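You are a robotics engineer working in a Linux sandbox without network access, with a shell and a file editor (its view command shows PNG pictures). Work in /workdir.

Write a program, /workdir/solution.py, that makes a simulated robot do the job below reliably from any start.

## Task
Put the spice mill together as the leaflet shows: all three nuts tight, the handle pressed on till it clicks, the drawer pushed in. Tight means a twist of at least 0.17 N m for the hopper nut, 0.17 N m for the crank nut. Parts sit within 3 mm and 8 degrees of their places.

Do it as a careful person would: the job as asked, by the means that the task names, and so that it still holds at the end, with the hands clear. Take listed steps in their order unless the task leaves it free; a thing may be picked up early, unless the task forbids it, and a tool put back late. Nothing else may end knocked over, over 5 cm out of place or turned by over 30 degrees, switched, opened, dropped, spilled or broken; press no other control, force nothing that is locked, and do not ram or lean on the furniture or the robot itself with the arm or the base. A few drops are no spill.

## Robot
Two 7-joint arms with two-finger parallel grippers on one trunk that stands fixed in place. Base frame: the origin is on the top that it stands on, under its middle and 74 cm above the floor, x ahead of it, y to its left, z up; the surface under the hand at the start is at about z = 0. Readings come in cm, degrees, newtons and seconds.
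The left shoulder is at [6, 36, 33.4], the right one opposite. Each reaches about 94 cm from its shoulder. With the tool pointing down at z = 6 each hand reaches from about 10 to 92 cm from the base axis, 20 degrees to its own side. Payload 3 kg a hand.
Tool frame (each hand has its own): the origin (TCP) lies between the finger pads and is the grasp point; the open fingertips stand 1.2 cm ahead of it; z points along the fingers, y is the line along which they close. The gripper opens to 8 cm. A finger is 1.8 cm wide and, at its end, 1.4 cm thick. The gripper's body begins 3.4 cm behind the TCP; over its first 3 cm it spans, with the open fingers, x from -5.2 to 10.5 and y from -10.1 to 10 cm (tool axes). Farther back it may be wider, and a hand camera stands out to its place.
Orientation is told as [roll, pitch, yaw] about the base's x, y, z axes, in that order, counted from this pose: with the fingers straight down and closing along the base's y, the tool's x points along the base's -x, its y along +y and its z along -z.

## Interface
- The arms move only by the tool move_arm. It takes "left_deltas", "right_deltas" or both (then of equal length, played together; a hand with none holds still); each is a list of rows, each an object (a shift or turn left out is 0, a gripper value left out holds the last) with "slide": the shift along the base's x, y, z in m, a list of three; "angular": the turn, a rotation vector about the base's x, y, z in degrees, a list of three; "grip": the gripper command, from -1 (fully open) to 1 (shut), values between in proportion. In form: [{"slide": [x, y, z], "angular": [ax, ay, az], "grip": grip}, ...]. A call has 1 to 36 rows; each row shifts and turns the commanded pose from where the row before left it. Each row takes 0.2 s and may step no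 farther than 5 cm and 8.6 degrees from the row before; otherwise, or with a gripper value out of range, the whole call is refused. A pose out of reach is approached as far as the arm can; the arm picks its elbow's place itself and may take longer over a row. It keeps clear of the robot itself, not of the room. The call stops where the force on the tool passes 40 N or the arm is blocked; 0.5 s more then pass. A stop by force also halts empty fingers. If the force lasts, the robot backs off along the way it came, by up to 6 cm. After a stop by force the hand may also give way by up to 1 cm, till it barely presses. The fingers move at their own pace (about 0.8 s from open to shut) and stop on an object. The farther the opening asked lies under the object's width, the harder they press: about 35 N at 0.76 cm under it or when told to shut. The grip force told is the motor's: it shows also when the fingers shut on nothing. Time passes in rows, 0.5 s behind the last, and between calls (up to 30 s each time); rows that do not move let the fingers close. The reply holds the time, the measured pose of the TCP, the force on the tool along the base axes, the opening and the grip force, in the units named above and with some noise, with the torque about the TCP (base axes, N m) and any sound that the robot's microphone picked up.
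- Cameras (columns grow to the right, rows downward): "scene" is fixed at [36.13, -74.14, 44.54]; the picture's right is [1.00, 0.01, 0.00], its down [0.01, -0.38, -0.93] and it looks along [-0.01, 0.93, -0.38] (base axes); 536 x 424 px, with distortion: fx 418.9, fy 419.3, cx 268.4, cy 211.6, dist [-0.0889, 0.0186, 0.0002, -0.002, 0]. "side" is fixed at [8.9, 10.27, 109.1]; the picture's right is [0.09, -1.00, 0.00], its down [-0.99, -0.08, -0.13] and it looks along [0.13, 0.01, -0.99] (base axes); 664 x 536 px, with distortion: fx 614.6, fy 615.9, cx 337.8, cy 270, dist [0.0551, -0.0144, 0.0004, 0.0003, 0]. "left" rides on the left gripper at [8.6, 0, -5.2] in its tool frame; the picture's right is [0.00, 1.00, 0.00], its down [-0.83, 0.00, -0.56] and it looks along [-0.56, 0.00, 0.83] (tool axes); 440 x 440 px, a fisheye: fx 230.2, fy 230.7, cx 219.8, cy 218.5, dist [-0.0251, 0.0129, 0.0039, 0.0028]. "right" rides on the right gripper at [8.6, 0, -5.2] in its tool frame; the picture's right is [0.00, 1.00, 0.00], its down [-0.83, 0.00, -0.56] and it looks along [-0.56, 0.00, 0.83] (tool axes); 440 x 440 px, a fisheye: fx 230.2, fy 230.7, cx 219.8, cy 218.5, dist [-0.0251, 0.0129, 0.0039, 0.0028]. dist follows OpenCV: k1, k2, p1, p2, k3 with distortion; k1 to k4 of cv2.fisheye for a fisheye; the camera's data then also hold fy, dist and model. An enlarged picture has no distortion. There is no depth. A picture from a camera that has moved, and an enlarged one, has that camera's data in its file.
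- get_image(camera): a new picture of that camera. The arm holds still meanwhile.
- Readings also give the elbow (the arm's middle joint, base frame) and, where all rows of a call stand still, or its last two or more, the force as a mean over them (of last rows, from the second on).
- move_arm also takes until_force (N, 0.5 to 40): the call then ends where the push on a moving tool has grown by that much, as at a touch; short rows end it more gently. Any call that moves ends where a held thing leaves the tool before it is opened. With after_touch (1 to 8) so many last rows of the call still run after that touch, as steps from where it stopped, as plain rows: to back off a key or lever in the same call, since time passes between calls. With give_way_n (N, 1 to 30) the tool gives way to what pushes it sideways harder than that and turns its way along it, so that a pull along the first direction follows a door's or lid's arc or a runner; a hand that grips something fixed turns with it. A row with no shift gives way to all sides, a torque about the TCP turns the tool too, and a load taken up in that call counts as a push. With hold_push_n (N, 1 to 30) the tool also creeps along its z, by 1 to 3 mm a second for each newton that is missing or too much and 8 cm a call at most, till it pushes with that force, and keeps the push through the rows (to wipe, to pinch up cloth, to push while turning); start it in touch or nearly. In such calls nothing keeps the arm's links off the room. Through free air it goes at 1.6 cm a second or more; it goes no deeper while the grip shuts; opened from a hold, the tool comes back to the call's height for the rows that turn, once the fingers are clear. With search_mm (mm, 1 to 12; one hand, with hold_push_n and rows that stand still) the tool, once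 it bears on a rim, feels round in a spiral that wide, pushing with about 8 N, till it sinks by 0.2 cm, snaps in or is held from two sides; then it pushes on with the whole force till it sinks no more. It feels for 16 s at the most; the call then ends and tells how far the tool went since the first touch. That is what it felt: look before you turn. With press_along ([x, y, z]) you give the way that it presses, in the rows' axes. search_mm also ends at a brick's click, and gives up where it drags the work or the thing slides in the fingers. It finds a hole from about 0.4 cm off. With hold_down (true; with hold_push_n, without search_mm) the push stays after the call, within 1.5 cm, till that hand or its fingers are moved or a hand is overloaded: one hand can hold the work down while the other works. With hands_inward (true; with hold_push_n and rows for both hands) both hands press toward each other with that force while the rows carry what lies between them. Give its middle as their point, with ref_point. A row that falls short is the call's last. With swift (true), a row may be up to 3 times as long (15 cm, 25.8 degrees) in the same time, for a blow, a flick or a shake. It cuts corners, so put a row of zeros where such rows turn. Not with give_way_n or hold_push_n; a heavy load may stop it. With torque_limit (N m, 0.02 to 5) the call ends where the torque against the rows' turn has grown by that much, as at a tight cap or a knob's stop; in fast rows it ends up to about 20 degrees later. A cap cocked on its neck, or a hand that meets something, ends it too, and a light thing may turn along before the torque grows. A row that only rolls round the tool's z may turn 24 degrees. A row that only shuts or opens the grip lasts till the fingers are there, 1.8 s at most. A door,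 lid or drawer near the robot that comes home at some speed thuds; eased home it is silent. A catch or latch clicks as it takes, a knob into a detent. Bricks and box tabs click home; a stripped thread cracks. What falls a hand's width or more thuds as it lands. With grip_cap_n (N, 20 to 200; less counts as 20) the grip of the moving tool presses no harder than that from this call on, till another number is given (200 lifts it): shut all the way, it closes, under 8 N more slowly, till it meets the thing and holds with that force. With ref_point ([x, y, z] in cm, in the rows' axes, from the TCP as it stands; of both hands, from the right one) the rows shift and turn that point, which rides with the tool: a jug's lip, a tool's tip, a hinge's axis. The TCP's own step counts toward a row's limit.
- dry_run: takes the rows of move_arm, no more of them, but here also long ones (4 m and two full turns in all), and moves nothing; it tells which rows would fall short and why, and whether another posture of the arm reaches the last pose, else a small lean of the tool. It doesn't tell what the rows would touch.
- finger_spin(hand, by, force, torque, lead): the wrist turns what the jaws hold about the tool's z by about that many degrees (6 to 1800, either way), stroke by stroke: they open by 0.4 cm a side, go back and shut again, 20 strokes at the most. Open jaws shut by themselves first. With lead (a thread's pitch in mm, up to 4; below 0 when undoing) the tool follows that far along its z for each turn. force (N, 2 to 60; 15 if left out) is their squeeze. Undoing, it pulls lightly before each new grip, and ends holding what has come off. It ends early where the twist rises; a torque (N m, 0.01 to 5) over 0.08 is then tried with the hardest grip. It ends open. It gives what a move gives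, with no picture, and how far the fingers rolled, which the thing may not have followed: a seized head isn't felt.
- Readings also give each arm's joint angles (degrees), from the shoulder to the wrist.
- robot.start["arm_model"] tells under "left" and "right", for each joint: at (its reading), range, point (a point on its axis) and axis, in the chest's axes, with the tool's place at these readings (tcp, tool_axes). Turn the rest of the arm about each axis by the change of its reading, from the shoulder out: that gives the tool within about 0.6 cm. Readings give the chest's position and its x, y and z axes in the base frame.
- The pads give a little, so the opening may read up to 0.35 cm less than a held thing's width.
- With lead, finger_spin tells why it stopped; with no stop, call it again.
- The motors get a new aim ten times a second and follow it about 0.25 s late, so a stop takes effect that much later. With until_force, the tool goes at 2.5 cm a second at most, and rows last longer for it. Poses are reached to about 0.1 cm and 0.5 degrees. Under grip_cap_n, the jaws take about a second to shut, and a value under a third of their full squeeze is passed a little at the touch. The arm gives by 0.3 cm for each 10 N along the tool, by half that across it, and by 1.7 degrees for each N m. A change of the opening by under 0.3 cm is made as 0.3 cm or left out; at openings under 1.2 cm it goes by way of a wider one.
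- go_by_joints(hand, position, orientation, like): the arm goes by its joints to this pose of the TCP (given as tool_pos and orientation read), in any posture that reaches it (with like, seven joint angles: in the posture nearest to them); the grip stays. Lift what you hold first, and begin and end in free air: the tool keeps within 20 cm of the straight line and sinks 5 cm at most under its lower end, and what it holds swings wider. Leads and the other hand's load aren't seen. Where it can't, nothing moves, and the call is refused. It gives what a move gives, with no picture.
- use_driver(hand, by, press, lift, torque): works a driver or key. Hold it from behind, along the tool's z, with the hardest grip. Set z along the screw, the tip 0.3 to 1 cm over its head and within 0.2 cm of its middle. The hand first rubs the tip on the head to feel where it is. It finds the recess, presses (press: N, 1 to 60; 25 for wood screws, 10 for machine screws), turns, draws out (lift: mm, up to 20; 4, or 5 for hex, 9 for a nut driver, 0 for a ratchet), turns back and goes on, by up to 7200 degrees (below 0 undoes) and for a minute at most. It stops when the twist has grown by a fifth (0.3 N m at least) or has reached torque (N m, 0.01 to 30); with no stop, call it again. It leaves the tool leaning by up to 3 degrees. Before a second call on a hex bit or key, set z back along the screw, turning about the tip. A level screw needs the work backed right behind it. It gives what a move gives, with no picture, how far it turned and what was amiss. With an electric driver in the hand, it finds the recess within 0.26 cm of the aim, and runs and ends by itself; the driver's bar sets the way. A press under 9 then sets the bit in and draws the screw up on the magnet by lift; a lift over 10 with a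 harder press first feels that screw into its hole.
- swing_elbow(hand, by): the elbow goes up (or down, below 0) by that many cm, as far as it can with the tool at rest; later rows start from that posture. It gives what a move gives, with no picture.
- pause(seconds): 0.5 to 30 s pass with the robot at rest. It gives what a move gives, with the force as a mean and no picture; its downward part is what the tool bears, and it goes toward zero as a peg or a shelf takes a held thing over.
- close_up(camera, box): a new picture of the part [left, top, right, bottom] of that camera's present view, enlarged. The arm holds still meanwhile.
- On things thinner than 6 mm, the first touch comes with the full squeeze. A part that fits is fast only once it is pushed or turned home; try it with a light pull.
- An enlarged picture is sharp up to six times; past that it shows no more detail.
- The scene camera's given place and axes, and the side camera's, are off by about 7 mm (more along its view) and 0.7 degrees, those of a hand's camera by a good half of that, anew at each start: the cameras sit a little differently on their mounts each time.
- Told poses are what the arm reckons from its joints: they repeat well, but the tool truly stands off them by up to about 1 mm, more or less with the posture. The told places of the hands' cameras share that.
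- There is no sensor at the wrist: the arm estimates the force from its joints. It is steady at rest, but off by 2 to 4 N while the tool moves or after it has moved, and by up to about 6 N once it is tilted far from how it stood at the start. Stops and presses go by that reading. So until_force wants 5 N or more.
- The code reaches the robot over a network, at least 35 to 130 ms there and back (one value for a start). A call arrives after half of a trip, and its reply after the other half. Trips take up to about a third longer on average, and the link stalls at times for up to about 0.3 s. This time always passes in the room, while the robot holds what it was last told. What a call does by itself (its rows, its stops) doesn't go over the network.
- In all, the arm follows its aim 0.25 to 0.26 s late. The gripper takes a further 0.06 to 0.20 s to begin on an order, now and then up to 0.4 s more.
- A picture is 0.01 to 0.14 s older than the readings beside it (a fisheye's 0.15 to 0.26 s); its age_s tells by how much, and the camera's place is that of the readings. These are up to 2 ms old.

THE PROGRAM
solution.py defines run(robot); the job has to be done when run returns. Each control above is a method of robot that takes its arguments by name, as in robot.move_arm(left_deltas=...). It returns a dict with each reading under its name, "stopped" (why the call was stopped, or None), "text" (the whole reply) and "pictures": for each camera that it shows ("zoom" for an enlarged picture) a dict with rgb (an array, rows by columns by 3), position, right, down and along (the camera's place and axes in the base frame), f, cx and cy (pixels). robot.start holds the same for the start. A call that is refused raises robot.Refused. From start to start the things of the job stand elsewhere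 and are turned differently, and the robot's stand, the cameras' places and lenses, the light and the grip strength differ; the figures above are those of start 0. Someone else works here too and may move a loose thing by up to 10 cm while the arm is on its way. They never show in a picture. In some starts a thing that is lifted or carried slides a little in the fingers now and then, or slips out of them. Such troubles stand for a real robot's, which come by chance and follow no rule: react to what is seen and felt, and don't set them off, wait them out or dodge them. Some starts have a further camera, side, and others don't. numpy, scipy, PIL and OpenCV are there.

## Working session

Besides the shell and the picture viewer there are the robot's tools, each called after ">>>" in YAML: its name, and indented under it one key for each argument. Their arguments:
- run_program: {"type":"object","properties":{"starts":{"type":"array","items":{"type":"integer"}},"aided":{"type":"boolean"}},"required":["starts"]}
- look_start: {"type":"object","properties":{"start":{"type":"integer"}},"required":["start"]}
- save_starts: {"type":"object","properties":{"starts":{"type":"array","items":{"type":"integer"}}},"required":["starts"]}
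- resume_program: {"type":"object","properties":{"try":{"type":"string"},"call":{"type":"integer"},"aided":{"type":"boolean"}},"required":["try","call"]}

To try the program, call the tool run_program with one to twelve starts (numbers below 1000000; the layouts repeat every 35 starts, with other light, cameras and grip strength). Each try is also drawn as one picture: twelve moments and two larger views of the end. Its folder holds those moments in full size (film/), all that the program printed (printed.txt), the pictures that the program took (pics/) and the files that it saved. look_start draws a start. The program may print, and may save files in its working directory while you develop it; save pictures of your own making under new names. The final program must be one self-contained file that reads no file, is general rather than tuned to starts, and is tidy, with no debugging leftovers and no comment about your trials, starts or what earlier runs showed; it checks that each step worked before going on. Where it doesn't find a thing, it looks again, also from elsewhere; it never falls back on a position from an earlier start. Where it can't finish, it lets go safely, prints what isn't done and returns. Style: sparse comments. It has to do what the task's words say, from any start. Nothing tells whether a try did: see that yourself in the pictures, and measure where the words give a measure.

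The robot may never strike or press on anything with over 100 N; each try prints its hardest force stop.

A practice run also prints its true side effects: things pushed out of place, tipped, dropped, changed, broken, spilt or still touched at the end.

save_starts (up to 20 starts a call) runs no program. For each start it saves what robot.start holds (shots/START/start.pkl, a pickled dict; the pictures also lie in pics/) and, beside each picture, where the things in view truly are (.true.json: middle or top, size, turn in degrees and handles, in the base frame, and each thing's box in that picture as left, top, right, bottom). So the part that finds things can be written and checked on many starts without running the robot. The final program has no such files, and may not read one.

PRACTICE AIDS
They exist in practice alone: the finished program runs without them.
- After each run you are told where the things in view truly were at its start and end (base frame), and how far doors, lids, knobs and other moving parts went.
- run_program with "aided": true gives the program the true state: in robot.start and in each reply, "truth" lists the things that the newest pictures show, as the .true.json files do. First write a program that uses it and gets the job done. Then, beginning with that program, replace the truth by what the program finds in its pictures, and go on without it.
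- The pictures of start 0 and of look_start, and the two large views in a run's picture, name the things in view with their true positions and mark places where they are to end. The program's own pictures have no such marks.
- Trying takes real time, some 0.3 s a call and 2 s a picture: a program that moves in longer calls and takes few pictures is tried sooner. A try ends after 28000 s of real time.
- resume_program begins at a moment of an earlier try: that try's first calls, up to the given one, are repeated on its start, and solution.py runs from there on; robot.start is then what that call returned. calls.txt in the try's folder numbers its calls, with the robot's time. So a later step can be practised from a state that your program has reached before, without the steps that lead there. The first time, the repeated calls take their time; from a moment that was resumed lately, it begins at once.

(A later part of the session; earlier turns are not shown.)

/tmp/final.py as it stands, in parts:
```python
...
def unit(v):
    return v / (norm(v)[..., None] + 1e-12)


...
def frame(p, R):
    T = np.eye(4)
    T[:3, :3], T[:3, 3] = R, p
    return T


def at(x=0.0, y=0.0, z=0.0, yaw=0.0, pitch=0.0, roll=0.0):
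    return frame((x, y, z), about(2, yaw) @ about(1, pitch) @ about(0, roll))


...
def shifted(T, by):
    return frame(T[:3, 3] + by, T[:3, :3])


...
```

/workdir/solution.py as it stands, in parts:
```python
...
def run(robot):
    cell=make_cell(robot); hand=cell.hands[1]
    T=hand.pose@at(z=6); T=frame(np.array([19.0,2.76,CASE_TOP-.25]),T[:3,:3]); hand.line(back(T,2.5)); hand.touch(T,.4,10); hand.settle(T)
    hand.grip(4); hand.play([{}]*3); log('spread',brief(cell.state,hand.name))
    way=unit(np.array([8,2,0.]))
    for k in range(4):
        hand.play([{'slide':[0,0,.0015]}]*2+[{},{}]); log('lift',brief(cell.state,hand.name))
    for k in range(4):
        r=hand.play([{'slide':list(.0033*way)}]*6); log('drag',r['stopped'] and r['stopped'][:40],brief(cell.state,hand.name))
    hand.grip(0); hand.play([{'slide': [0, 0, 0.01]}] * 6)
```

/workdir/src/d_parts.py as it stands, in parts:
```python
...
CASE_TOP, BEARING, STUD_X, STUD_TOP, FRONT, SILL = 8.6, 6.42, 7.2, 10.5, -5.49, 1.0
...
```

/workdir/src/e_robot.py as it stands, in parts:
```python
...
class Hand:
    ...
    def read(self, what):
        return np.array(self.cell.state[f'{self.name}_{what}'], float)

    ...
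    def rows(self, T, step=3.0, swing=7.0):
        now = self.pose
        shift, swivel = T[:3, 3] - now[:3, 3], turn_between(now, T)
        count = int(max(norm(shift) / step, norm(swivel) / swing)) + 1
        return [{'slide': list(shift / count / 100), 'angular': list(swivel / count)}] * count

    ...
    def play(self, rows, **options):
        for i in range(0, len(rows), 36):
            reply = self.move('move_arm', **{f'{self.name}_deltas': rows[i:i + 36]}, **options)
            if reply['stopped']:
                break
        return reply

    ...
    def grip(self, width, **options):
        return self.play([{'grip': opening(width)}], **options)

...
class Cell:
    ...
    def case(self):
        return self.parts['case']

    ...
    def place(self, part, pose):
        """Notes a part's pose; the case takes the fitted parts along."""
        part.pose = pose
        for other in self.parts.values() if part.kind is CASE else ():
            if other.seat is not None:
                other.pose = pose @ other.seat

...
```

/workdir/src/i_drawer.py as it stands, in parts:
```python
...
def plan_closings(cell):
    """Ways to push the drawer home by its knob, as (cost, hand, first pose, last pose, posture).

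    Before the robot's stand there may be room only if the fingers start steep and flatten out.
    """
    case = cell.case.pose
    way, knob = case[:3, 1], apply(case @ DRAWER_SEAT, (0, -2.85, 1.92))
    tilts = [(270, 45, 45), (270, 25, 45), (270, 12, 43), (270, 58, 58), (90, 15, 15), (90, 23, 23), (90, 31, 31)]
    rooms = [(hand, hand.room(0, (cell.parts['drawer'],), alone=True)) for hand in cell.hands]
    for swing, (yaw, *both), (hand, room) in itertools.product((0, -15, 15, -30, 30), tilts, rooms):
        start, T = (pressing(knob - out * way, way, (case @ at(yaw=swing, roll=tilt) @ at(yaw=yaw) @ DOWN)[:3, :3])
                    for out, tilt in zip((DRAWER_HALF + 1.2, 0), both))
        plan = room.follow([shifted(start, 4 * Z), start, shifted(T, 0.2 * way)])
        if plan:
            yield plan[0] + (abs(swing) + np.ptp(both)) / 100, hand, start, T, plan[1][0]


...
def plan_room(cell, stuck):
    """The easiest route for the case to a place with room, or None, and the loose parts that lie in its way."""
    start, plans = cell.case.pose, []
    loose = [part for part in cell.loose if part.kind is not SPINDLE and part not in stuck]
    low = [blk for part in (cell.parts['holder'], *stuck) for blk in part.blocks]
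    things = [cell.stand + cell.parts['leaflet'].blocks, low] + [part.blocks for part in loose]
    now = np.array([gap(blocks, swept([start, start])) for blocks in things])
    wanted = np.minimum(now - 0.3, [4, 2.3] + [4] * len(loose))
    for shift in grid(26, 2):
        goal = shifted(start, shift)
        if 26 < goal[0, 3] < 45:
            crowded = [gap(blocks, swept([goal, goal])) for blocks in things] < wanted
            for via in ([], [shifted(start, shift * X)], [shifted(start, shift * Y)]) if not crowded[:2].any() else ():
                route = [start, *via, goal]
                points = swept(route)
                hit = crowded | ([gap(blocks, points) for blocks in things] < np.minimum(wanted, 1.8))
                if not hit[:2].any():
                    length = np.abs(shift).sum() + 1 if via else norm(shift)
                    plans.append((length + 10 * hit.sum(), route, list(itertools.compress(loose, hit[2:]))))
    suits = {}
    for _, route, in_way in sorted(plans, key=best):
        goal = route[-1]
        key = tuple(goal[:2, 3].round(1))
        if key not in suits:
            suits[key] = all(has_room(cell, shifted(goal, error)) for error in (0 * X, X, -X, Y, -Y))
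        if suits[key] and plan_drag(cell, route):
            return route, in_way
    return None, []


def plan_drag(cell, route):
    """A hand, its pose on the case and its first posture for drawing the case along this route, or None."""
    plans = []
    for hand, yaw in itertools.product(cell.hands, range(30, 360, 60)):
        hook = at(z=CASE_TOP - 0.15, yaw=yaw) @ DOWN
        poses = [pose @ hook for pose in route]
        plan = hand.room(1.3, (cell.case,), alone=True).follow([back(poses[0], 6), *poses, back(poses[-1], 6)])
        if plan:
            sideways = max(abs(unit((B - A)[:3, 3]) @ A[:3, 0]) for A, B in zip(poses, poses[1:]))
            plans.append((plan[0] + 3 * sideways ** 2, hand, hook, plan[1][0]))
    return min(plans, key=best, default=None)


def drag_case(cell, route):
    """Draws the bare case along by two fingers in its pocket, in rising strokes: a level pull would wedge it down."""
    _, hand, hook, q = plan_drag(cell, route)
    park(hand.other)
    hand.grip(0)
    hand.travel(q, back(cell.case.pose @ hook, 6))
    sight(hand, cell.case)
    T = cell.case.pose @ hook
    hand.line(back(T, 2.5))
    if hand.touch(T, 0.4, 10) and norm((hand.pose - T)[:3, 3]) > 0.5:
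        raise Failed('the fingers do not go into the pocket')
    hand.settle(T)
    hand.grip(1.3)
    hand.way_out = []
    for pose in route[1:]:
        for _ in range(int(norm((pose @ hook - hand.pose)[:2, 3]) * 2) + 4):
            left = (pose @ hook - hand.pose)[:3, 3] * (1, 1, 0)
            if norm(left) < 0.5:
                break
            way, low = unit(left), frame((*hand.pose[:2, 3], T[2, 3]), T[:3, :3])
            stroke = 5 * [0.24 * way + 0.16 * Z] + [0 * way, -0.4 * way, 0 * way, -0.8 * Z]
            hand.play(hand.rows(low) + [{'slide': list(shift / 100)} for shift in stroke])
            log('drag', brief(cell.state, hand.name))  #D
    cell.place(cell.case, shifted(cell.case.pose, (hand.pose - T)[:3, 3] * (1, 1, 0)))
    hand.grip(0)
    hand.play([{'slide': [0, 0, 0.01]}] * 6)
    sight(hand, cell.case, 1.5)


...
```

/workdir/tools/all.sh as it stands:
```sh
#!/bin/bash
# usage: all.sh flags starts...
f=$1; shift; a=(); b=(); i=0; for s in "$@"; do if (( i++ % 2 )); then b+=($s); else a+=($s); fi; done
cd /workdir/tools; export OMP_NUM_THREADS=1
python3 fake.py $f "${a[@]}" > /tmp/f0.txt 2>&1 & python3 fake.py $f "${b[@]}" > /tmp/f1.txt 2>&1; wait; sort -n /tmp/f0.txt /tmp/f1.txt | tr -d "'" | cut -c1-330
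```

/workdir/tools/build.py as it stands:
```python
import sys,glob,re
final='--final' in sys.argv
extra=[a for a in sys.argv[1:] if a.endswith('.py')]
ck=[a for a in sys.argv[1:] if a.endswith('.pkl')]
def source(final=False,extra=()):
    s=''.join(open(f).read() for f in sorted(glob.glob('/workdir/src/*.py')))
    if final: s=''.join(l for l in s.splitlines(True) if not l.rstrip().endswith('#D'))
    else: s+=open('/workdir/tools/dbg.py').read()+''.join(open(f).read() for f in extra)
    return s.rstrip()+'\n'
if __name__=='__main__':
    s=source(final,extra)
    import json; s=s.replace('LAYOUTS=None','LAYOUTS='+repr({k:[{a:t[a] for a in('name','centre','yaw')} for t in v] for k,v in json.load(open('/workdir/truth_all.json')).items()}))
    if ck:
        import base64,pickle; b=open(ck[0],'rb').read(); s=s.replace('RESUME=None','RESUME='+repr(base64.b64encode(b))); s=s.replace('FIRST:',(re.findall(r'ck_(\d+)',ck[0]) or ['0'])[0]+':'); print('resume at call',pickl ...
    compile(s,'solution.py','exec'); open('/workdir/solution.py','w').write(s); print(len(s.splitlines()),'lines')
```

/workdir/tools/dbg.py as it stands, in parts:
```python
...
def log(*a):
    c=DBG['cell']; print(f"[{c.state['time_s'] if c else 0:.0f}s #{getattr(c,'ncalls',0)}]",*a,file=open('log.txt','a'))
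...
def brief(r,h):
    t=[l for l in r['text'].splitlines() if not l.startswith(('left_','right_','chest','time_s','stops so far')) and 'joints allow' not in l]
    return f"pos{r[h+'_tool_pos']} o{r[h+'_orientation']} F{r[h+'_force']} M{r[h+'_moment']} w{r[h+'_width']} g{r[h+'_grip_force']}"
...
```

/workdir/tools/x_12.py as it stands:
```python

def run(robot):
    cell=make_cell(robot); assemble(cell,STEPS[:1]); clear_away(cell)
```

>>> resume_program:
  try: "062_start108"
  call: 124

```text
start 108: the program ran to its end; ended at 228 s after 17 calls; force stops 0; side effects: none; picture: runs/067_start108/film.png
truly, at the start (base frame, cm): spice mill case middle [18.9, 2.8, 5.3], turned 75.0 degrees; burr spindle middle [48.2, 19.4, 6.2], turned -78.0 degrees; burr ring middle [41.9, 2.1, 1.2], turned -160.0 degrees; mill hopper middle [24.8, 43.8, 2.3], turned -104.0 degrees; spindle collar middle [31.3, 19.4, 0.6], turned -54.0 degrees; mill crank middle [5.3, -11.5, 1.2], turned -70.0 degrees; mill drawer middle [31.4, -18.2, 1.9], turned 3.0 degrees; hopper nut middle [31.7, 13.2, 0.7], turned 16.0 degrees; hopper nut middle [43.5, 10.1, 0.7], turned -13.0 degrees; crank nut middle [40.2, -24.0, 1.0], turned -168.0 degrees; crank handle middle [33.9, -1.0, 1.3], turned -168.0 degrees; mill leaflet middle [63.9, 7.8, 13.3], turned -92.0 degrees; spindle holder middle [48.2, 19.4, 0.9], turned -78.0 degrees
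truly, at the end (base frame, cm): spice mill case middle [26.8, 4.6, 5.3], turned 74.0 degrees; burr spindle middle [48.2, 19.4, 6.2], turned -78.0 degrees; burr ring middle [41.9, 2.1, 1.2], turned -160.0 degrees; mill hopper middle [24.8, 43.8, 2.3], turned -104.0 degrees; spindle collar middle [31.3, 19.4, 0.6], turned -54.0 degrees; mill crank middle [5.3, -11.5, 1.2], turned -70.0 degrees; mill drawer middle [31.4, -18.2, 1.9], turned 3.0 degrees; hopper nut middle [33.9, 30.1, 0.7], turned 21.0 degrees; hopper nut middle [43.5, 10.1, 0.7], turned -13.0 degrees; crank nut middle [40.2, -24.0, 1.0], turned -168.0 degrees; crank handle middle [46.0, -33.9, 1.3], turned 55.0 degrees; spindle holder middle [48.2, 19.4, 0.9], turned -78.0 degrees; mill leaflet middle [63.9, 7.8, 13.3], turned -92.0 degrees
```

```bash
cd /workdir; grep -v says runs/067_start108/log.txt | cut -c1-190
```

```text
[213s #83] spread pos[18.93, 2.78, 8.28] o[-0.5, -0.3, 44.9] F[-2.5, 2.7, -0.7] M[-0.27, -0.86, 0.01] w1.46 g0.1
[214s #84] lift pos[18.91, 2.76, 8.28] o[-0.4, -0.3, 45.0] F[-1.2, 1.0, -5.7] M[-0.26, -0.78, -0.02] w1.46 g0.1
[216s #85] lift pos[18.98, 2.7, 8.29] o[-0.2, 0.0, 44.9] F[0.5, -1.5, -19.0] M[0.1, 0.1, -0.03] w1.46 g0.1
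[217s #86] lift pos[19.02, 2.76, 8.65] o[-0.1, 0.0, 44.9] F[0.9, -1.0, -19.3] M[-0.04, 0.06, -0.09] w1.46 g0.1
[218s #87] lift pos[18.95, 2.79, 8.93] o[-0.1, 0.0, 44.9] F[-0.3, -0.7, -20.1] M[0.01, -0.08, -0.18] w1.46 g0.0
[220s #88] drag None pos[20.89, 3.21, 8.88] o[-0.1, 0.0, 44.9] F[-2.3, -0.1, -18.2] M[-0.21, -0.08, 0.12] w1.46 g0.1
[222s #89] drag None pos[22.81, 3.7, 8.88] o[-0.1, 0.0, 44.9] F[-1.0, -1.5, -19.3] M[0.09, -0.15, -0.01] w1.46 g0.1
[224s #90] drag None pos[24.79, 4.17, 8.91] o[-0.1, 0.0, 44.9] F[-0.6, -0.5, -19.8] M[-0.12, -0.1, 0.06] w1.46 g0.1
[225s #91] drag None pos[26.59, 4.64, 8.89] o[-0.1, 0.0, 44.9] F[-1.6, -2.5, -19.5] M[-0.07, -0.3, 0.19] w1.46 g0.0
```

```bash
cd /workdir; cat > /tmp/e1.py <<'EOF'
S='/workdir/src/'
t=open(S+'i_drawer.py').read()
i=t.index('    hand.grip(1.3)\n'); j=t.index('    cell.place(cell.case, shifted(cell.case.pose')
t=t[:i]+'''    hand.grip(4)
    hand.way_out = []
    # Most of this rise goes into the arm's give under the weight.
    hand.play([{'slide': [0, 0, 0.0016]}] * 5)
    log('carry', brief(cell.state, hand.name))  #D
    for pose in route[1:]:
        if hand.play(hand.rows(frame((*pose[:2, 3], hand.pose[2, 3]), T[:3, :3]), 0.4))['stopped']:
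            break
    else:
        log('carry', brief(cell.state, hand.name))  #D
        hand.play([{'slide': [0, 0, -0.0014]}] * 5)
    log('carried', brief(cell.state, hand.name))  #D
'''+t[j:]
t=t.replace('''"""Draws the bare case along by two fingers in its pocket, in rising strokes: a level pull would wedge it down."""''','''"""Carries the bare case just clear of the table, on the fingers spread in its pocket."""''')
t=t.replace('drag_case','carry_case').replace('plan_drag','plan_carry').replace('for drawing the case along','for carrying the case along')
t=t.replace('''        if plan:
            sideways = max(abs(unit((B - A)[:3, 3]) @ A[:3, 0]) for A, B in zip(poses, poses[1:]))
            plans.append((plan[0] + 3 * sideways ** 2, hand, hook, plan[1][0]))''','''        if plan:
            plans.append((plan[0], hand, hook, plan[1][0]))''')
t=t.replace('at(z=CASE_TOP - 0.15, yaw=yaw)','at(z=CASE_TOP - 0.25, yaw=yaw)')
open(S+'i_drawer.py','w').write(t)
EOF
python3 /tmp/e1.py; sed -n '/^def plan_carry/,/^def make_room/p' src/i_drawer.py; for f in $(grep -l "] drag" runs/0[456]*/log.txt); do echo $f $(grep -m1 "gripped" $f | grep -o "g[0-9.]*$") $(grep "CHECKPOINT cal" $f); done; grep -n "drag" tools/fake.py
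```

```text
def plan_carry(cell, route):
    """A hand, its pose on the case and its first posture for carrying the case along this route, or None."""
    plans = []
    for hand, yaw in itertools.product(cell.hands, range(30, 360, 60)):
        hook = at(z=CASE_TOP - 0.25, yaw=yaw) @ DOWN
        poses = [pose @ hook for pose in route]
        plan = hand.room(1.3, (cell.case,), alone=True).follow([back(poses[0], 6), *poses, back(poses[-1], 6)])
        if plan:
            plans.append((plan[0], hand, hook, plan[1][0]))
    return min(plans, key=best, default=None)


def carry_case(cell, route):
    """Carries the bare case just clear of the table, on the fingers spread in its pocket."""
    _, hand, hook, q = plan_carry(cell, route)
    park(hand.other)
    hand.grip(0)
    hand.travel(q, back(cell.case.pose @ hook, 6))
    sight(hand, cell.case)
    T = cell.case.pose @ hook
    hand.line(back(T, 2.5))
    if hand.touch(T, 0.4, 10) and norm((hand.pose - T)[:3, 3]) > 0.5:
        raise Failed('the fingers do not go into the pocket')
    hand.settle(T)
    hand.grip(4)
    hand.way_out = []
    # Most of this rise goes into the arm's give under the weight.
    hand.play([{'slide': [0, 0, 0.0016]}] * 5)
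    log('carry', brief(cell.state, hand.name))  #D
    for pose in route[1:]:
        if hand.play(hand.rows(frame((*pose[:2, 3], hand.pose[2, 3]), T[:3, :3]), 0.4))['stopped']:
            break
    else:
        log('carry', brief(cell.state, hand.name))  #D
        hand.play([{'slide': [0, 0, -0.0014]}] * 5)
    log('carried', brief(cell.state, hand.name))  #D
    cell.place(cell.case, shifted(cell.case.pose, (hand.pose - T)[:3, 3] * (1, 1, 0)))
    hand.grip(0)
    hand.play([{'slide': [0, 0, 0.01]}] * 6)
    sight(hand, cell.case, 1.5)


def make_room(cell, case):
runs/040_start2/log.txt g24.8 [100s #87] CHECKPOINT cal
runs/041_start16/log.txt g26.1 [71s #61] CHECKPOINT cal
runs/041_start2/log.txt g25.2 [93s #78] CHECKPOINT cal
runs/041_start29/log.txt g39.9 [97s #84] CHECKPOINT cal
runs/043_start16/log.txt g25.8 [61s #59] CHECKPOINT cal
runs/043_start2/log.txt g24.7 [82s #78] CHECKPOINT cal
runs/043_start3/log.txt g24.6 [97s #86] CHECKPOINT cal
runs/048_start11/log.txt g28.1 [58s #56] CHECKPOINT cal
runs/048_start16/log.txt g25.7 [66s #59] CHECKPOINT cal
runs/048_start2/log.txt g24.6 [89s #78] CHECKPOINT cal
runs/051_start1/log.txt g39.3 [85s #77] CHECKPOINT cal
runs/051_start12/log.txt g33.3 [85s #76] CHECKPOINT cal
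runs/051_start15/log.txt g39.8 [86s #76] CHECKPOINT cal
runs/051_start25/log.txt g36.0 [84s #75] CHECKPOINT cal
runs/057_start17/log.txt g25.9 [81s #74] CHECKPOINT cal
runs/057_start24/log.txt g25.1 [77s #76] CHECKPOINT cal
runs/057_start3/log.txt g24.3 [93s #82] CHECKPOINT cal
runs/057_start30/log.txt g33.2 [84s #77] CHECKPOINT cal
runs/057_start34/log.txt g30.2 [86s #78] CHECKPOINT cal
runs/062_start106/log.txt g25.1 [94s #72] CHECKPOINT cal
runs/062_start108/log.txt g32.3 [103s #76] CHECKPOINT cal
runs/062_start116/log.txt g27.3 [77s #56] CHECKPOINT cal
runs/062_start120/log.txt g41.8 [100s #71] CHECKPOINT cal
runs/062_start134/log.txt g30.7 [102s #72] CHECKPOINT cal
runs/063_start108/log.txt
runs/065_start108/log.txt g32.2
runs/066_start108/log.txt
runs/067_start108/log.txt
```

```bash
cd /workdir; python3 tools/build.py tools/x_12.py runs/062_start106/ck_cal.pkl | head -1
```

```text
resume at call 72
```

>>> resume_program:
  try: "062_start106"
  call: 72

```text
start 106: the program ran to its end; ended at 270 s after 71 calls; force stops 0; side effects: none; picture: runs/068_start106/film.png
truly, at the start (base frame, cm): spice mill case middle [23.2, 7.5, 5.3], turned -50.0 degrees; burr spindle middle [42.9, 13.8, 6.2], turned -77.0 degrees; burr ring middle [49.3, 39.6, 1.2], turned 159.0 degrees; mill hopper middle [23.8, 29.2, 2.3], turned -39.0 degrees; spindle collar middle [27.0, 51.5, 0.6], turned 7.0 degrees; mill crank middle [25.2, -16.4, 1.2], turned -59.0 degrees; mill drawer middle [43.4, -7.2, 1.9], turned -70.0 degrees; hopper nut middle [24.4, -30.1, 0.7], turned 153.0 degrees; hopper nut middle [41.9, 5.6, 0.7], turned 92.0 degrees; crank nut middle [12.6, -8.8, 1.0], turned 35.0 degrees; crank handle middle [15.1, -19.5, 1.3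], turned -97.0 degrees; mill leaflet middle [64.1, 8.0, 13.3], turned -91.0 degrees; spindle holder middle [42.9, 13.8, 0.9], turned -77.0 degrees
truly, at the end (base frame, cm): spice mill case middle [31.4, -0.3, 5.3], turned -50.0 degrees; burr spindle middle [42.9, 13.8, 6.2], turned -77.0 degrees; burr ring middle [49.3, 39.6, 1.2], turned 159.0 degrees; mill hopper middle [23.8, 29.2, 2.3], turned -39.0 degrees; spindle collar middle [27.0, 51.5, 0.6], turned 7.0 degrees; mill crank middle [25.2, -16.4, 1.2], turned -59.0 degrees; mill drawer middle [43.8, -30.0, 1.9], turned -90.0 degrees; hopper nut middle [24.4, -30.1, 0.7], turned 153.0 degrees; hopper nut middle [48.2, 0.7, 0.7], turned 83.0 degrees; crank nut middle [12.6, -8.8, 1.0], turned 35.0 degrees; crank handle middle [15.1, -19.5, 1.3], turned -97.0 degrees
trying again: the hopper nut slipped out of the fingers
```

```bash
cd /workdir; grep "carr\|sight case\|says\|FAILED\|room" runs/068_start106/log.txt | grep -v "changed by as" | cut -c1-170; python3 tools/build.py tools/x_12.py runs/062_start134/ck_cal.pkl | head -1
```

```text
[0s #0] STEP room round the case
[0s #0] room [[23.0, 7.0], [33.0, 3.0]] ['drawer', 'hopper nut']
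[152s #96] room [[23.0, 7.0], [33.0, 3.0]] ['hopper nut']
[203s #111] go_by_joints says ['stopped (left hand): the held thing left the tool; the commanded pose is now the measured one']
[203s #111] FAILED the hopper nut slipped out of the fingers
[216s #122] room [[23.0, 8.0], [31.0, -0.0]] []
[239s #126] sight case 0.76 [23.18  7.53  0.01] ypr[-50.2   0.    0. ] moved [-0.01  0.01  0.01] ypr[0. 0. 0.]
[251s #133] carry pos[23.18, 7.42, 8.48] o[-0.2, 0.1, -20.1] F[1.2, -0.6, -22.2] M[-0.03, 0.21, 0.02] w1.44 g0.0
[258s #134] carry pos[31.37, -0.4, 8.53] o[0.2, -0.2, -20.1] F[0.7, -0.8, -21.8] M[-0.11, 0.24, -0.02] w1.44 g0.0
[259s #135] carried pos[31.35, -0.34, 8.34] o[0.0, -0.1, -20.1] F[-0.7, -3.5, -5.5] M[-0.02, 0.29, -0.03] w1.44 g0.1
[264s #139] sight case 0.77 [31.39 -0.26  0.  ] ypr[-50.1   0.    0. ] moved [-0.04  0.08 -0.01] ypr[0. 0. 0.]
resume at call 72
```

>>> resume_program:
  try: "062_start134"
  call: 72

```text
start 134: the program ran to its end; ended at 294 s after 92 calls; force stops 0; side effects: none; picture: runs/069_start134/film.png
truly, at the start (base frame, cm): spice mill case middle [17.3, 18.0, 5.3], turned -120.0 degrees; burr spindle middle [30.7, 36.7, 6.2], turned -84.0 degrees; burr ring middle [38.1, 28.4, 1.2], turned -89.0 degrees; mill hopper middle [25.8, 51.9, 2.3], turned 54.0 degrees; spindle collar middle [35.2, 23.0, 0.6], turned -78.0 degrees; mill crank middle [26.8, -19.3, 1.2], turned -62.0 degrees; mill drawer middle [40.4, -0.3, 1.9], turned -100.0 degrees; hopper nut middle [21.4, -6.2, 0.7], turned -102.0 degrees; hopper nut middle [32.9, 10.1, 0.7], turned 152.0 degrees; crank nut middle [15.2, -23.8, 1.0], turned -84.0 degrees; crank handle middle [51.0, -9.9, 1.3], turned -111.0 degrees; mill leaflet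 middle [64.0, 16.3, 13.3], turned -89.0 degrees; spindle holder middle [30.7, 36.7, 0.9], turned -84.0 degrees
truly, at the end (base frame, cm): spice mill case middle [33.2, 4.3, 5.3], turned -120.0 degrees; burr spindle middle [30.7, 36.7, 6.2], turned -84.0 degrees; burr ring middle [38.1, 28.4, 1.2], turned -89.0 degrees; mill hopper middle [25.8, 51.9, 2.3], turned 54.0 degrees; spindle collar middle [35.2, 23.0, 0.6], turned -78.0 degrees; mill crank middle [26.8, -19.3, 1.2], turned -62.0 degrees; mill drawer middle [48.1, -43.8, 1.9], turned -180.0 degrees; hopper nut middle [21.4, -6.2, 0.7], turned -102.0 degrees; hopper nut middle [41.9, 44.0, 0.7], turned -147.0 degrees; crank nut middle [15.2, -23.8, 1.0], turned -84.0 degrees; crank handle middle [51.0, -9.9, 1.3], turned -111.0 degrees
trying again: the drawer is not where it was
```

```bash
cd /workdir; grep "carr\|sight case\|says\|FAILED\|room" runs/069_start134/log.txt | grep -v "changed by as" | cut -c1-170
```

```text
[0s #0] STEP room round the case
[0s #0] room [[17.0, 18.0], [33.0, 4.0]] ['drawer', 'hopper nut']
[123s #78] FAILED the drawer is not where it was
[142s #93] room [[17.0, 18.0], [33.0, 4.0]] ['drawer', 'hopper nut']
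[182s #112] room [[17.0, 18.0], [33.0, 4.0]] ['hopper nut']
[234s #136] room [[17.0, 18.0], [33.0, 4.0]] []
[253s #143] sight case 0.8 [17.35 18.08 -0.02] ypr[-120.1    0.     0. ] moved [-0.06  0.04 -0.02] ypr[0.1 0.  0. ]
[269s #152] carry pos[17.41, 17.88, 8.38] o[0.0, 0.2, 150.0] F[0.5, 1.0, -20.2] M[0.11, 0.06, -0.11] w1.45 g0.0
[280s #154] carry pos[33.29, 4.24, 8.42] o[-0.1, 0.1, 150.0] F[-0.4, -0.1, -20.5] M[0.11, -0.05, -0.01] w1.45 g0.1
[282s #155] carried pos[33.29, 4.25, 8.31] o[-0.1, 0.3, 149.9] F[-2.5, -2.8, -8.5] M[-0.21, -0.34, -0.2] w1.45 g0.0
[286s #159] sight case 0.75 [33.23  4.34 -0.03] ypr[-120.2    0.     0. ] moved [-0.05 -0.09 -0.02] ypr[-0.1  0.   0. ]
```

```bash
cd /workdir; cp -r src bak/src_069; python3 tools/build.py; sed -n 1,80p tools/fake.py | cut -c1-220; (tools/all.sh -x $(seq 0 34) > /tmp/all35.txt 2>&1 &) 
```

```text
2626 lines
"""kinematic dry run of the whole job with perfect perception"""
from lib import *
import lib,time,traceback
G=lib.__dict__
class Fake(Stub):
    def move_arm(s,**k):
        h=next(h for h in s.c.hands if h.name+'_deltas' in k); T=h.pose; q=h.q; st=s.c.state
        for r in k[h.name+'_deltas']:
            if 'grip' in r:
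                w=(1-r['grip'])*4; st[h.name+'_width']=max(w,s.hold) if w<.01 else w
            if 'slide' in r or 'angular' in r:
                T=frame(T[:3,3]+100*np.array(r.get('slide',(0,0,0))),turn(r.get('angular',(0,0,0)))@T[:3,:3])
                o=h.arm.postures(T)
                if not len(o): s.notes.append('noIK'); continue
                q=o[norm(o-q).argmin()]
        setq(h,q); st['stopped']='touch' if k.get('until_force')==11 else None; st['text']='heard: snap' if 'hold_push_n' in k else ''; return st
    def go_by_joints(s,hand,like,**k):
        h=next(h for h in s.c.hands if h.name==hand); s.deg+=np.abs(h.q-like).max(); setq(h,np.array(like)); s.c.state['stopped']=None; s.c.state['text']=''; return s.c.state
def dry(s,verbose=False,steps=None):
    r=Fake(s); r.hold=0; r.deg=0; r.notes=[]; c=Cell(r); r.c=c; c.state=dict(c.state); c.parts=true_parts(TRUTH[str(s%35)])
    for h in c.hands: setq(h,h.home)
    DBG['save']=False; out=[]
    def lg(*a):
        if verbose and a[0] in('fit plan','shift','stop','push','closed','STEP'): print('  ',*a)
        if a[0]=='shift': out.append('shift:'+a[1])
        if a[0]=='squeeze': out.append('squeeze')
        if a[0]=='push': out.append('push:'+a[1])
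        if a[0]=='aside': out.append('aside:'+a[1])
        if a[0]=='room': out.append(f'room{a[1:]}'.replace('.0','').replace(' ',''))
        if a[0]=='fit plan' and a[3]>4: out.append(f'{a[1]}~{a[3]}')
    take0=G.setdefault('take0',G['take'])
    def take(p,m):
        r.hold=m.width
        try: take0(p,m)
        finally: r.hold=0
    def mc(h):
        k=c.parts['crank']; k.seat=at(z=CRANK_FOOT,yaw=0 if DBG.get('tight') else yaw_of(k.seat)); c.place(c.case,c.case.pose); return 0
    def rd(h,*a): DBG['tight']=c.parts['crank nut'].seat is not None; return True
    DBG['tight']=False
    G.update(log=lg,find_again=lambda c:0,take=take,sight=lambda *a:1,inspect=lambda h:1,offset_along=lambda *a:0,watch=lambda c:0,measure_square=lambda h:0,measure_crank=mc,run_down=rd,brief=lambda *a:'',dbg_call=lambda
    t0=time.time()
    try:
        if 'prepare' in G: G['prepare'](c)
        for title,name,step in STEPS[:steps]:
            t=time.time(); lg('STEP',title); step(c,c.parts[name])
            if time.time()-t>25: out.append(f'slow:{name}:{time.time()-t:.0f}')
        clear_away(c); res='ok'
    except Failed as e:
        res=f'FAIL {title}: {e}'
        if verbose: traceback.print_exc(limit=-4)
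    print(s,res,out,set(r.notes) or '',f'{time.time()-t0:.0f}s {r.deg:.0f}deg',flush=True)
    return c
if __name__=='__main__':
    v='-v' in sys.argv
    for s in [int(a) for a in sys.argv[1:] if a.isdigit()]: dry(s,v,1 if '-1' in sys.argv else None)
```

>>> run_program:
  starts: [142,152,156,157,164,165,168,170,174,197]

```text
start 142: the program ran to its end; ended at 1830 s after 1234 calls; force stops 0; side effects: none; picture: runs/070_start142/film.png
truly, at the start (base frame, cm): spice mill case middle [39.3, 19.1, 5.3], turned 117.0 degrees; burr spindle middle [42.1, 38.2, 6.2], turned -129.0 degrees; burr ring middle [44.4, 56.5, 1.2], turned 97.0 degrees; mill hopper middle [18.3, 45.1, 2.3], turned 179.0 degrees; spindle collar middle [24.2, 55.7, 0.6], turned -68.0 degrees; mill crank middle [20.7, -32.0, 1.2], turned -78.0 degrees; mill drawer middle [23.3, -3.7, 1.9], turned -96.0 degrees; hopper nut middle [7.5, -12.2, 0.7], turned 105.0 degrees; hopper nut middle [25.6, 12.1, 0.7], turned 161.0 degrees; crank nut middle [34.5, 4.6, 1.0], turned 166.0 degrees; crank handle middle [32.8, -15.2, 1.3], turned -138.0 degrees; spindle holder middle [42.1, 38.2, 0.9], turned -129.0 degrees; mill leaflet middle [62.4, 5.0, 13.3], turned -87.0 degrees
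truly, at the end (base frame, cm): spice mill case middle [29.4, 17.2, 5.3], turned 115.0 degrees; burr spindle middle [29.3, 17.3, 10.8], turned -70.0 degrees; burr ring middle [29.3, 17.2, 8.2], turned 55.0 degrees; mill hopper middle [29.4, 17.3, 10.9], turned 115.0 degrees; spindle collar middle [29.3, 17.3, 13.7], turned 122.0 degrees; mill crank middle [27.7, 20.6, 15.5], turned 115.0 degrees; mill drawer middle [31.3, 18.2, 2.9], turned 115.0 degrees; hopper nut middle [26.3, 23.7, 9.7], turned -147.0 degrees; hopper nut middle [32.4, 10.7, 9.7], turned 109.0 degrees; crank nut middle [29.3, 17.3, 16.1], turned 135.0 degrees; crank handle middle [26.2, 23.8, 16.8], turned 54.0 degrees
the spice mill is together

start 152: the program ran to its end; ended at 1361 s after 975 calls; force stops 0; side effects: none; picture: runs/070_start152/film.png
truly, at the start (base frame, cm): spice mill case middle [39.9, -2.1, 5.3], turned 67.0 degrees; burr spindle middle [38.5, 15.5, 6.2], turned -101.0 degrees; burr ring middle [50.6, 21.6, 1.2], turned -175.0 degrees; mill hopper middle [27.4, 24.3, 2.3], turned 96.0 degrees; spindle collar middle [53.5, 38.6, 0.6], turned 177.0 degrees; mill crank middle [22.7, -35.1, 1.2], turned -130.0 degrees; mill drawer middle [37.9, -30.9, 1.9], turned -49.0 degrees; hopper nut middle [24.6, 1.0, 0.7], turned 27.0 degrees; hopper nut middle [28.4, -50.1, 0.7], turned 105.0 degrees; crank nut middle [20.7, -12.9, 1.0], turned 25.0 degrees; crank handle middle [50.0, -16.9, 1.3], turned -8.0 degrees; mill leaflet middle [63.8, -4.5, 13.3], turned -88.0 degrees; spindle holder middle [38.5, 15.5, 0.9], turned -101.0 degrees
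truly, at the end (base frame, cm): spice mill case middle [32.0, -0.2, 5.3], turned 66.0 degrees; burr spindle middle [32.0, -0.2, 10.8], turned -123.0 degrees; burr ring middle [31.9, -0.2, 8.2], turned 66.0 degrees; mill hopper middle [31.9, -0.2, 10.9], turned 67.0 degrees; spindle collar middle [31.9, -0.1, 13.7], turned 124.0 degrees; mill crank middle [33.4, 3.2, 15.5], turned 65.0 degrees; mill drawer middle [33.9, -1.1, 2.9], turned 66.0 degrees; hopper nut middle [34.9, 6.4, 9.7], turned 9.0 degrees; hopper nut middle [29.1, -6.8, 9.8], turned 174.0 degrees; crank nut middle [32.0, -0.1, 16.1], turned 167.0 degrees; crank handle middle [34.9, 6.5, 16.8], turned -3.0 degrees
the spice mill is together

start 156: the program crashed; ended at 1634 s after 1134 calls; force stops 0; side effects: none; picture: runs/070_start156/film.png
truly, at the start (base frame, cm): spice mill case middle [21.3, -10.1, 5.3], turned 91.0 degrees; burr spindle middle [43.3, -4.8, 6.2], turned -66.0 degrees; burr ring middle [37.6, 15.7, 1.2], turned 46.0 degrees; mill hopper middle [11.6, 15.6, 2.3], turned 179.0 degrees; spindle collar middle [30.5, 21.7, 0.6], turned -172.0 degrees; mill crank middle [25.9, -42.7, 1.2], turned -98.0 degrees; mill drawer middle [39.4, -41.8, 1.9], turned 51.0 degrees; hopper nut middle [22.9, -33.3, 0.7], turned -45.0 degrees; hopper nut middle [37.3, -16.3, 0.7], turned 98.0 degrees; crank nut middle [16.8, -36.1, 1.0], turned -15.0 degrees; crank handle middle [28.7, -54.0, 1.3], turned -119.0 degrees; mill leaflet middle [63.6, -8.1, 13.3], turned -92.0 degrees; spindle holder middle [43.3, -4.8, 0.9], turned -66.0 degrees
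truly, at the end (base frame, cm): spice mill case middle [29.3, -18.4, 5.3], turned 89.0 degrees; burr spindle middle [29.3, -18.4, 10.8], turned -7.0 degrees; burr ring middle [29.3, -18.4, 8.2], turned 29.0 degrees; mill hopper middle [29.3, -18.5, 10.9], turned -91.0 degrees; spindle collar middle [29.3, -18.4, 13.7], turned -142.0 degrees; mill crank middle [29.4, -14.8, 15.5], turned 89.0 degrees; mill drawer middle [47.3, -25.0, 1.9], turned 89.0 degrees; hopper nut middle [29.4, -11.2, 9.7], turned -40.0 degrees; hopper nut middle [29.2, -25.6, 9.8], turned 68.0 degrees; crank nut middle [29.3, -18.4, 16.1], turned -97.0 degrees; crank handle middle [29.4, -11.2, 16.9], turned 21.0 degrees; spindle holder middle [43.3, -4.8, 0.9], turned -66.0 degrees; mill leaflet middle [63.8, -8.1, 13.3], turned -91.0 degrees
trying again: the hopper nut slipped out of the fingers
Traceback (most recent call last):
  File "solution.py", line 2500, in run
    assemble(cell, steps)
    ~~~~~~~~^^^^^^^^^^^^^
  File "solution.py", line 2491, in assemble
    carry_out(cell, cell.parts[name], step)
    ~~~~~~~~~^^^^^^^^^^^^^^^^^^^^^^^^^^^^^^
  File "solution.py", line 2471, in carry_out
    return step(cell, part)
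  File "solution.py", line 2059, in fit_drawer
    start_drawer(cell, part)
    ~~~~~~~~~~~~^^^^^^^^^^^^
  File "solution.py", line 2041, in start_drawer
    home = line_up(move, cell.case, fitting.way[1])
  File "solution.py", line 1625, in line_up
    if not inspect(hand):
           ~~~~~~~^^^^^^
  File "solution.py", line 1189, in inspect
    T, screens, mesh = tool @ hand.grasp, hand.screens[:1], part.kind.mesh
                                                            ^^^^^^^^^
AttributeError: 'NoneType' object has no attribute 'kind'

start 157: the program ran to its end; ended at 1410 s after 1001 calls; force stops 0; side effects: none; picture: runs/070_start157/film.png
truly, at the start (base frame, cm): spice mill case middle [39.0, 8.4, 5.3], turned 127.0 degrees; burr spindle middle [28.0, 27.6, 6.2], turned -82.0 degrees; burr ring middle [44.7, 33.4, 1.2], turned -146.0 degrees; mill hopper middle [14.3, 13.6, 2.3], turned 46.0 degrees; spindle collar middle [32.0, 43.3, 0.6], turned -108.0 degrees; mill crank middle [20.1, -4.7, 1.2], turned 96.0 degrees; mill drawer middle [43.5, -19.4, 1.9], turned -103.0 degrees; hopper nut middle [21.1, -18.3, 0.7], turned -74.0 degrees; hopper nut middle [32.7, -20.9, 0.7], turned 137.0 degrees; crank nut middle [27.8, -6.9, 1.0], turned 88.0 degrees; crank handle middle [30.8, -29.0, 1.3], turned 39.0 degrees; mill leaflet middle [63.6, 8.4, 13.3], turned -90.0 degrees; spindle holder middle [28.0, 27.6, 0.9], turned -82.0 degrees
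truly, at the end (base frame, cm): spice mill case middle [32.9, 6.5, 5.3], turned 127.0 degrees; burr spindle middle [32.9, 6.5, 10.8], turned -59.0 degrees; burr ring middle [32.9, 6.6, 8.2], turned 127.0 degrees; mill hopper middle [32.9, 6.5, 10.9], turned -53.0 degrees; spindle collar middle [32.9, 6.5, 13.7], turned -165.0 degrees; mill crank middle [30.6, 9.3, 15.5], turned 128.0 degrees; mill drawer middle [34.6, 7.8, 2.9], turned 127.0 degrees; hopper nut middle [37.2, 0.7, 9.8], turned -100.0 degrees; hopper nut middle [28.6, 12.3, 9.7], turned 65.0 degrees; crank nut middle [32.9, 6.5, 16.1], turned -127.0 degrees; crank handle middle [28.4, 12.2, 16.8], turned 51.0 degrees
the spice mill is together

start 164: the program ran to its end; ended at 1702 s after 1209 calls; force stops 0; side effects: none; picture: runs/070_start164/film.png
truly, at the start (base frame, cm): spice mill case middle [38.0, 7.3, 5.3], turned 99.0 degrees; burr spindle middle [31.4, 29.2, 6.2], turned -112.0 degrees; burr ring middle [21.5, 8.7, 1.2], turned 111.0 degrees; mill hopper middle [20.8, 22.3, 2.3], turned 81.0 degrees; spindle collar middle [41.8, 30.3, 0.6], turned -59.0 degrees; mill crank middle [30.5, -15.6, 1.2], turned 132.0 degrees; mill drawer middle [15.0, -3.2, 1.9], turned 78.0 degrees; hopper nut middle [40.2, -9.5, 0.7], turned 172.0 degrees; hopper nut middle [44.4, -24.0, 0.7], turned -21.0 degrees; crank nut middle [17.6, -18.0, 1.0], turned -173.0 degrees; crank handle middle [11.8, -19.9, 1.3], turned -15.0 degrees; mill leaflet middle [61.0, 6.3, 13.3], turned -87.0 degrees; spindle holder middle [31.4, 29.2, 0.9], turned -112.0 degrees
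truly, at the end (base frame, cm): spice mill case middle [27.8, 7.2, 5.3], turned 98.0 degrees; burr spindle middle [27.8, 7.2, 10.8], turned 180.0 degrees; burr ring middle [27.8, 7.2, 8.2], turned 158.0 degrees; mill hopper middle [27.8, 7.1, 10.9], turned 98.0 degrees; spindle collar middle [27.8, 7.2, 13.7], turned -107.0 degrees; mill crank middle [27.3, 10.8, 15.5], turned 98.0 degrees; mill drawer middle [30.0, 7.5, 2.9], turned 98.0 degrees; hopper nut middle [26.8, 14.3, 9.7], turned 137.0 degrees; hopper nut middle [28.9, 0.1, 9.7], turned -19.0 degrees; crank nut middle [27.8, 7.2, 16.1], turned -33.0 degrees; crank handle middle [26.8, 14.3, 16.9], turned 7.0 degrees
trying again: the hopper slipped out of the fingers
trying again: the hopper nut slipped out of the fingers
trying again: the fingers do not get to the handle
trying again: the handle slipped out of the fingers
trying again: the drawer does not go in
the spice mill is together

start 165: the program ran to its end; ended at 3010 s after 2014 calls; force stops 0; side effects: none; picture: runs/070_start165/film.png
truly, at the start (base frame, cm): spice mill case middle [39.3, 10.3, 5.3], turned 103.0 degrees; burr spindle middle [40.9, 27.5, 6.2], turned -54.0 degrees; burr ring middle [37.8, 39.6, 1.2], turned -173.0 degrees; mill hopper middle [21.7, 27.1, 2.3], turned -179.0 degrees; spindle collar middle [49.6, 37.2, 0.6], turned 124.0 degrees; mill crank middle [24.2, -30.4, 1.2], turned -106.0 degrees; mill drawer middle [31.8, -14.3, 1.9], turned -37.0 degrees; hopper nut middle [23.5, -1.7, 0.7], turned -179.0 degrees; hopper nut middle [34.1, -31.4, 0.7], turned -6.0 degrees; crank nut middle [27.3, 10.3, 1.0], turned 100.0 degrees; crank handle middle [13.6, -14.3, 1.3], turned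 62.0 degrees; mill leaflet middle [60.5, -5.4, 13.3], turned -86.0 degrees; spindle holder middle [40.9, 27.5, 0.9], turned -54.0 degrees
truly, at the end (base frame, cm): spice mill case middle [27.5, 10.4, 5.3], turned 101.0 degrees; burr spindle middle [27.5, 10.3, 10.8], turned 11.0 degrees; burr ring middle [27.5, 10.4, 8.2], turned 162.0 degrees; mill hopper middle [27.6, 10.3, 10.9], turned -79.0 degrees; spindle collar middle [27.5, 10.3, 13.7], turned 107.0 degrees; mill crank middle [28.2, 6.6, 14.9], turned -79.0 degrees; mill drawer middle [31.8, -14.3, 1.9], turned -37.0 degrees; hopper nut middle [26.1, 17.4, 9.7], turned 157.0 degrees; hopper nut middle [28.9, 3.3, 9.7], turned -11.0 degrees; crank nut middle [6.6, 25.4, 1.2], turned 110.0 degrees; crank handle middle [13.6, -14.3, 1.3], turned 62.0 degrees
trying again: the crank nut slipped out of the fingers
trying again: the hopper slipped out of the fingers
trying again: the crank nut is not where it was
trying again: the crank nut is not where it was
trying again: the crank nut is not where it was
trying again: the crank nut is not where it was
trying again: the crank nut is not where it was
trying again: the crank nut is not where it was
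trying again: the crank nut is not where it was
trying again: the crank nut is not where it was
trying again: the crank nut is not where it was
trying again: the crank nut is not where it was
trying again: the crank nut is not where it was
trying again: the crank nut is not where it was
stopping: too many tries
not done: crank nut tight, crank along the case, handle pressed on, crank still along the case, drawer pushed in, crank left along the case

start 168: the program ran to its end; ended at 1723 s after 1246 calls; force stops 1, the hardest at 40 N; side effects: none; picture: runs/070_start168/film.png
truly, at the start (base frame, cm): spice mill case middle [37.8, -0.4, 5.3], turned -151.0 degrees; burr spindle middle [38.3, 20.8, 6.2], turned -59.0 degrees; burr ring middle [11.1, -3.1, 1.2], turned -106.0 degrees; mill hopper middle [35.0, 35.0, 2.3], turned -27.0 degrees; spindle collar middle [20.9, 15.4, 0.6], turned -81.0 degrees; mill crank middle [21.9, -23.4, 1.2], turned -133.0 degrees; mill drawer middle [42.4, -21.6, 1.9], turned 7.0 degrees; hopper nut middle [9.8, -18.5, 0.7], turned -88.0 degrees; hopper nut middle [22.6, -1.3, 0.7], turned -103.0 degrees; crank nut middle [35.0, -35.6, 1.0], turned 6.0 degrees; crank handle middle [40.6, -43.8, 1.3], turned 172.0 degrees; mill leaflet middle [62.3, -5.1, 13.3], turned -91.0 degrees; spindle holder middle [38.3, 20.8, 0.9], turned -59.0 degrees
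truly, at the end (base frame, cm): spice mill case middle [37.4, -0.5, 5.3], turned -157.0 degrees; burr spindle middle [37.4, -0.5, 10.8], turned -163.0 degrees; burr ring middle [37.4, -0.4, 8.2], turned -97.0 degrees; mill hopper middle [37.4, -0.5, 10.9], turned 23.0 degrees; spindle collar middle [37.3, -0.5, 13.7], turned -142.0 degrees; mill crank middle [34.0, -2.0, 15.5], turned -157.0 degrees; mill drawer middle [36.6, 1.5, 2.9], turned -157.0 degrees; hopper nut middle [44.0, 2.4, 9.7], turned -66.0 degrees; hopper nut middle [30.8, -3.3, 9.7], turned -67.0 degrees; crank nut middle [37.3, -0.6, 16.1], turned 17.0 degrees; crank handle middle [30.7, -3.4, 16.8], turned -8.0 degrees
trying again: the fingers met something beside the nut
trying again: the right hand did not get there: out of reach
the spice mill is together

start 170: the program ran to its end; ended at 1780 s after 1234 calls; force stops 0; side effects: none; picture: runs/070_start170/film.png
truly, at the start (base frame, cm): spice mill case middle [18.8, 14.7, 5.3], turned 166.0 degrees; burr spindle middle [27.6, 35.1, 6.2], turned -84.0 degrees; burr ring middle [40.8, 25.0, 1.2], turned -139.0 degrees; mill hopper middle [40.6, 64.8, 2.3], turned -135.0 degrees; spindle collar middle [28.3, 27.8, 0.6], turned -13.0 degrees; mill crank middle [8.1, -19.5, 1.2], turned -170.0 degrees; mill drawer middle [40.0, 3.1, 1.9], turned -56.0 degrees; hopper nut middle [41.6, 13.8, 0.7], turned -57.0 degrees; hopper nut middle [41.3, -20.6, 0.7], turned 178.0 degrees; crank nut middle [26.3, -6.1, 1.0], turned 69.0 degrees; crank handle middle [39.9, -12.3, 1.3], turned -136.0 degrees; mill leaflet middle [63.9, 22.7, 13.3], turned -90.0 degrees; spindle holder middle [27.6, 35.1, 0.9], turned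 -84.0 degrees
truly, at the end (base frame, cm): spice mill case middle [27.0, 9.1, 5.3], turned 164.0 degrees; burr spindle middle [26.9, 9.1, 10.8], turned -113.0 degrees; burr ring middle [27.0, 9.1, 8.2], turned -76.0 degrees; mill hopper middle [26.9, 9.1, 10.9], turned 164.0 degrees; spindle collar middle [26.9, 9.1, 13.7], turned -141.0 degrees; mill crank middle [23.4, 10.1, 15.5], turned 163.0 degrees; mill drawer middle [27.6, 11.1, 2.9], turned 164.0 degrees; hopper nut middle [33.9, 7.0, 9.8], turned -110.0 degrees; hopper nut middle [20.1, 11.1, 9.7], turned -155.0 degrees; crank nut middle [26.8, 9.1, 16.1], turned 112.0 degrees; crank handle middle [19.9, 11.1, 16.8], turned -94.0 degrees
trying again: the drawer slipped out of the fingers
trying again: the drawer has shifted in the fingers
trying again: the drawer has shifted in the fingers
the spice mill is together

start 174: the program ran to its end; ended at 1827 s after 1308 calls; force stops 1, the hardest at 40 N; side effects: none; picture: runs/070_start174/film.png
truly, at the start (base frame, cm): spice mill case middle [39.5, 1.3, 5.3], turned 161.0 degrees; burr spindle middle [40.1, 18.0, 6.2], turned -115.0 degrees; burr ring middle [16.2, 22.7, 1.2], turned -19.0 degrees; mill hopper middle [27.9, 31.6, 2.3], turned 103.0 degrees; spindle collar middle [38.5, 38.6, 0.6], turned 139.0 degrees; mill crank middle [20.0, -7.6, 1.2], turned -73.0 degrees; mill drawer middle [33.5, -36.2, 1.9], turned -11.0 degrees; hopper nut middle [19.3, 10.6, 0.7], turned -77.0 degrees; hopper nut middle [47.1, -21.6, 0.7], turned -26.0 degrees; crank nut middle [12.0, 1.7, 1.0], turned 64.0 degrees; crank handle middle [11.4, -14.4, 1.3], turned 70.0 degrees; mill leaflet middle [63.2, 7.3, 13.3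], turned -92.0 degrees; spindle holder middle [40.1, 18.0, 0.9], turned -115.0 degrees
truly, at the end (base frame, cm): spice mill case middle [39.4, -8.4, 5.3], turned 156.0 degrees; burr spindle middle [39.4, -8.4, 10.8], turned 63.0 degrees; burr ring middle [39.4, -8.4, 8.2], turned 36.0 degrees; mill hopper middle [39.4, -8.4, 10.9], turned 157.0 degrees; spindle collar middle [39.3, -8.4, 13.7], turned 118.0 degrees; mill crank middle [36.0, -7.1, 15.5], turned 159.0 degrees; mill drawer middle [40.2, -6.4, 2.9], turned 156.0 degrees; hopper nut middle [46.0, -11.3, 9.7], turned -129.0 degrees; hopper nut middle [32.9, -5.5, 9.7], turned -41.0 degrees; crank nut middle [39.3, -8.4, 16.1], turned -13.0 degrees; crank handle middle [32.6, -5.8, 16.8], turned 109.0 degrees
trying again: the fingers met something beside the nut
trying again: the fingers do not get to the handle
the spice mill is together

start 197: the program ran to its end; ended at 1470 s after 1037 calls; force stops 0; side effects: none; picture: runs/070_start197/film.png
truly, at the start (base frame, cm): spice mill case middle [35.8, 0.6, 5.3], turned -96.0 degrees; burr spindle middle [35.0, 19.5, 6.2], turned -121.0 degrees; burr ring middle [26.4, 16.7, 1.2], turned -24.0 degrees; mill hopper middle [13.5, 9.2, 2.3], turned 63.0 degrees; spindle collar middle [49.8, 15.6, 0.6], turned -58.0 degrees; mill crank middle [30.2, -18.2, 1.2], turned 119.0 degrees; mill drawer middle [45.1, -18.8, 1.9], turned -100.0 degrees; hopper nut middle [47.7, -0.7, 0.7], turned -90.0 degrees; hopper nut middle [48.7, -32.5, 0.7], turned 19.0 degrees; crank nut middle [22.1, -7.7, 1.0], turned -137.0 degrees; crank handle middle [5.0, -11.5, 1.3], turned -83.0 degrees; mill leaflet middle [63.9, -6.8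, 13.3], turned -88.0 degrees; spindle holder middle [35.0, 19.5, 0.9], turned -121.0 degrees
truly, at the end (base frame, cm): spice mill case middle [35.6, 0.6, 5.3], turned -96.0 degrees; burr spindle middle [35.6, 0.5, 10.8], turned 76.0 degrees; burr ring middle [35.6, 0.6, 8.2], turned -35.0 degrees; mill hopper middle [35.6, 0.5, 10.9], turned 84.0 degrees; spindle collar middle [35.6, 0.5, 13.7], turned -138.0 degrees; mill crank middle [35.3, -3.2, 15.5], turned -94.0 degrees; mill drawer middle [33.5, 0.7, 2.9], turned -96.0 degrees; hopper nut middle [36.3, 7.7, 9.7], turned -70.0 degrees; hopper nut middle [34.9, -6.6, 9.7], turned 30.0 degrees; crank nut middle [35.6, 0.4, 16.1], turned -131.0 degrees; crank handle middle [35.0, -6.8, 16.8], turned -120.0 degrees
the spice mill is together
```

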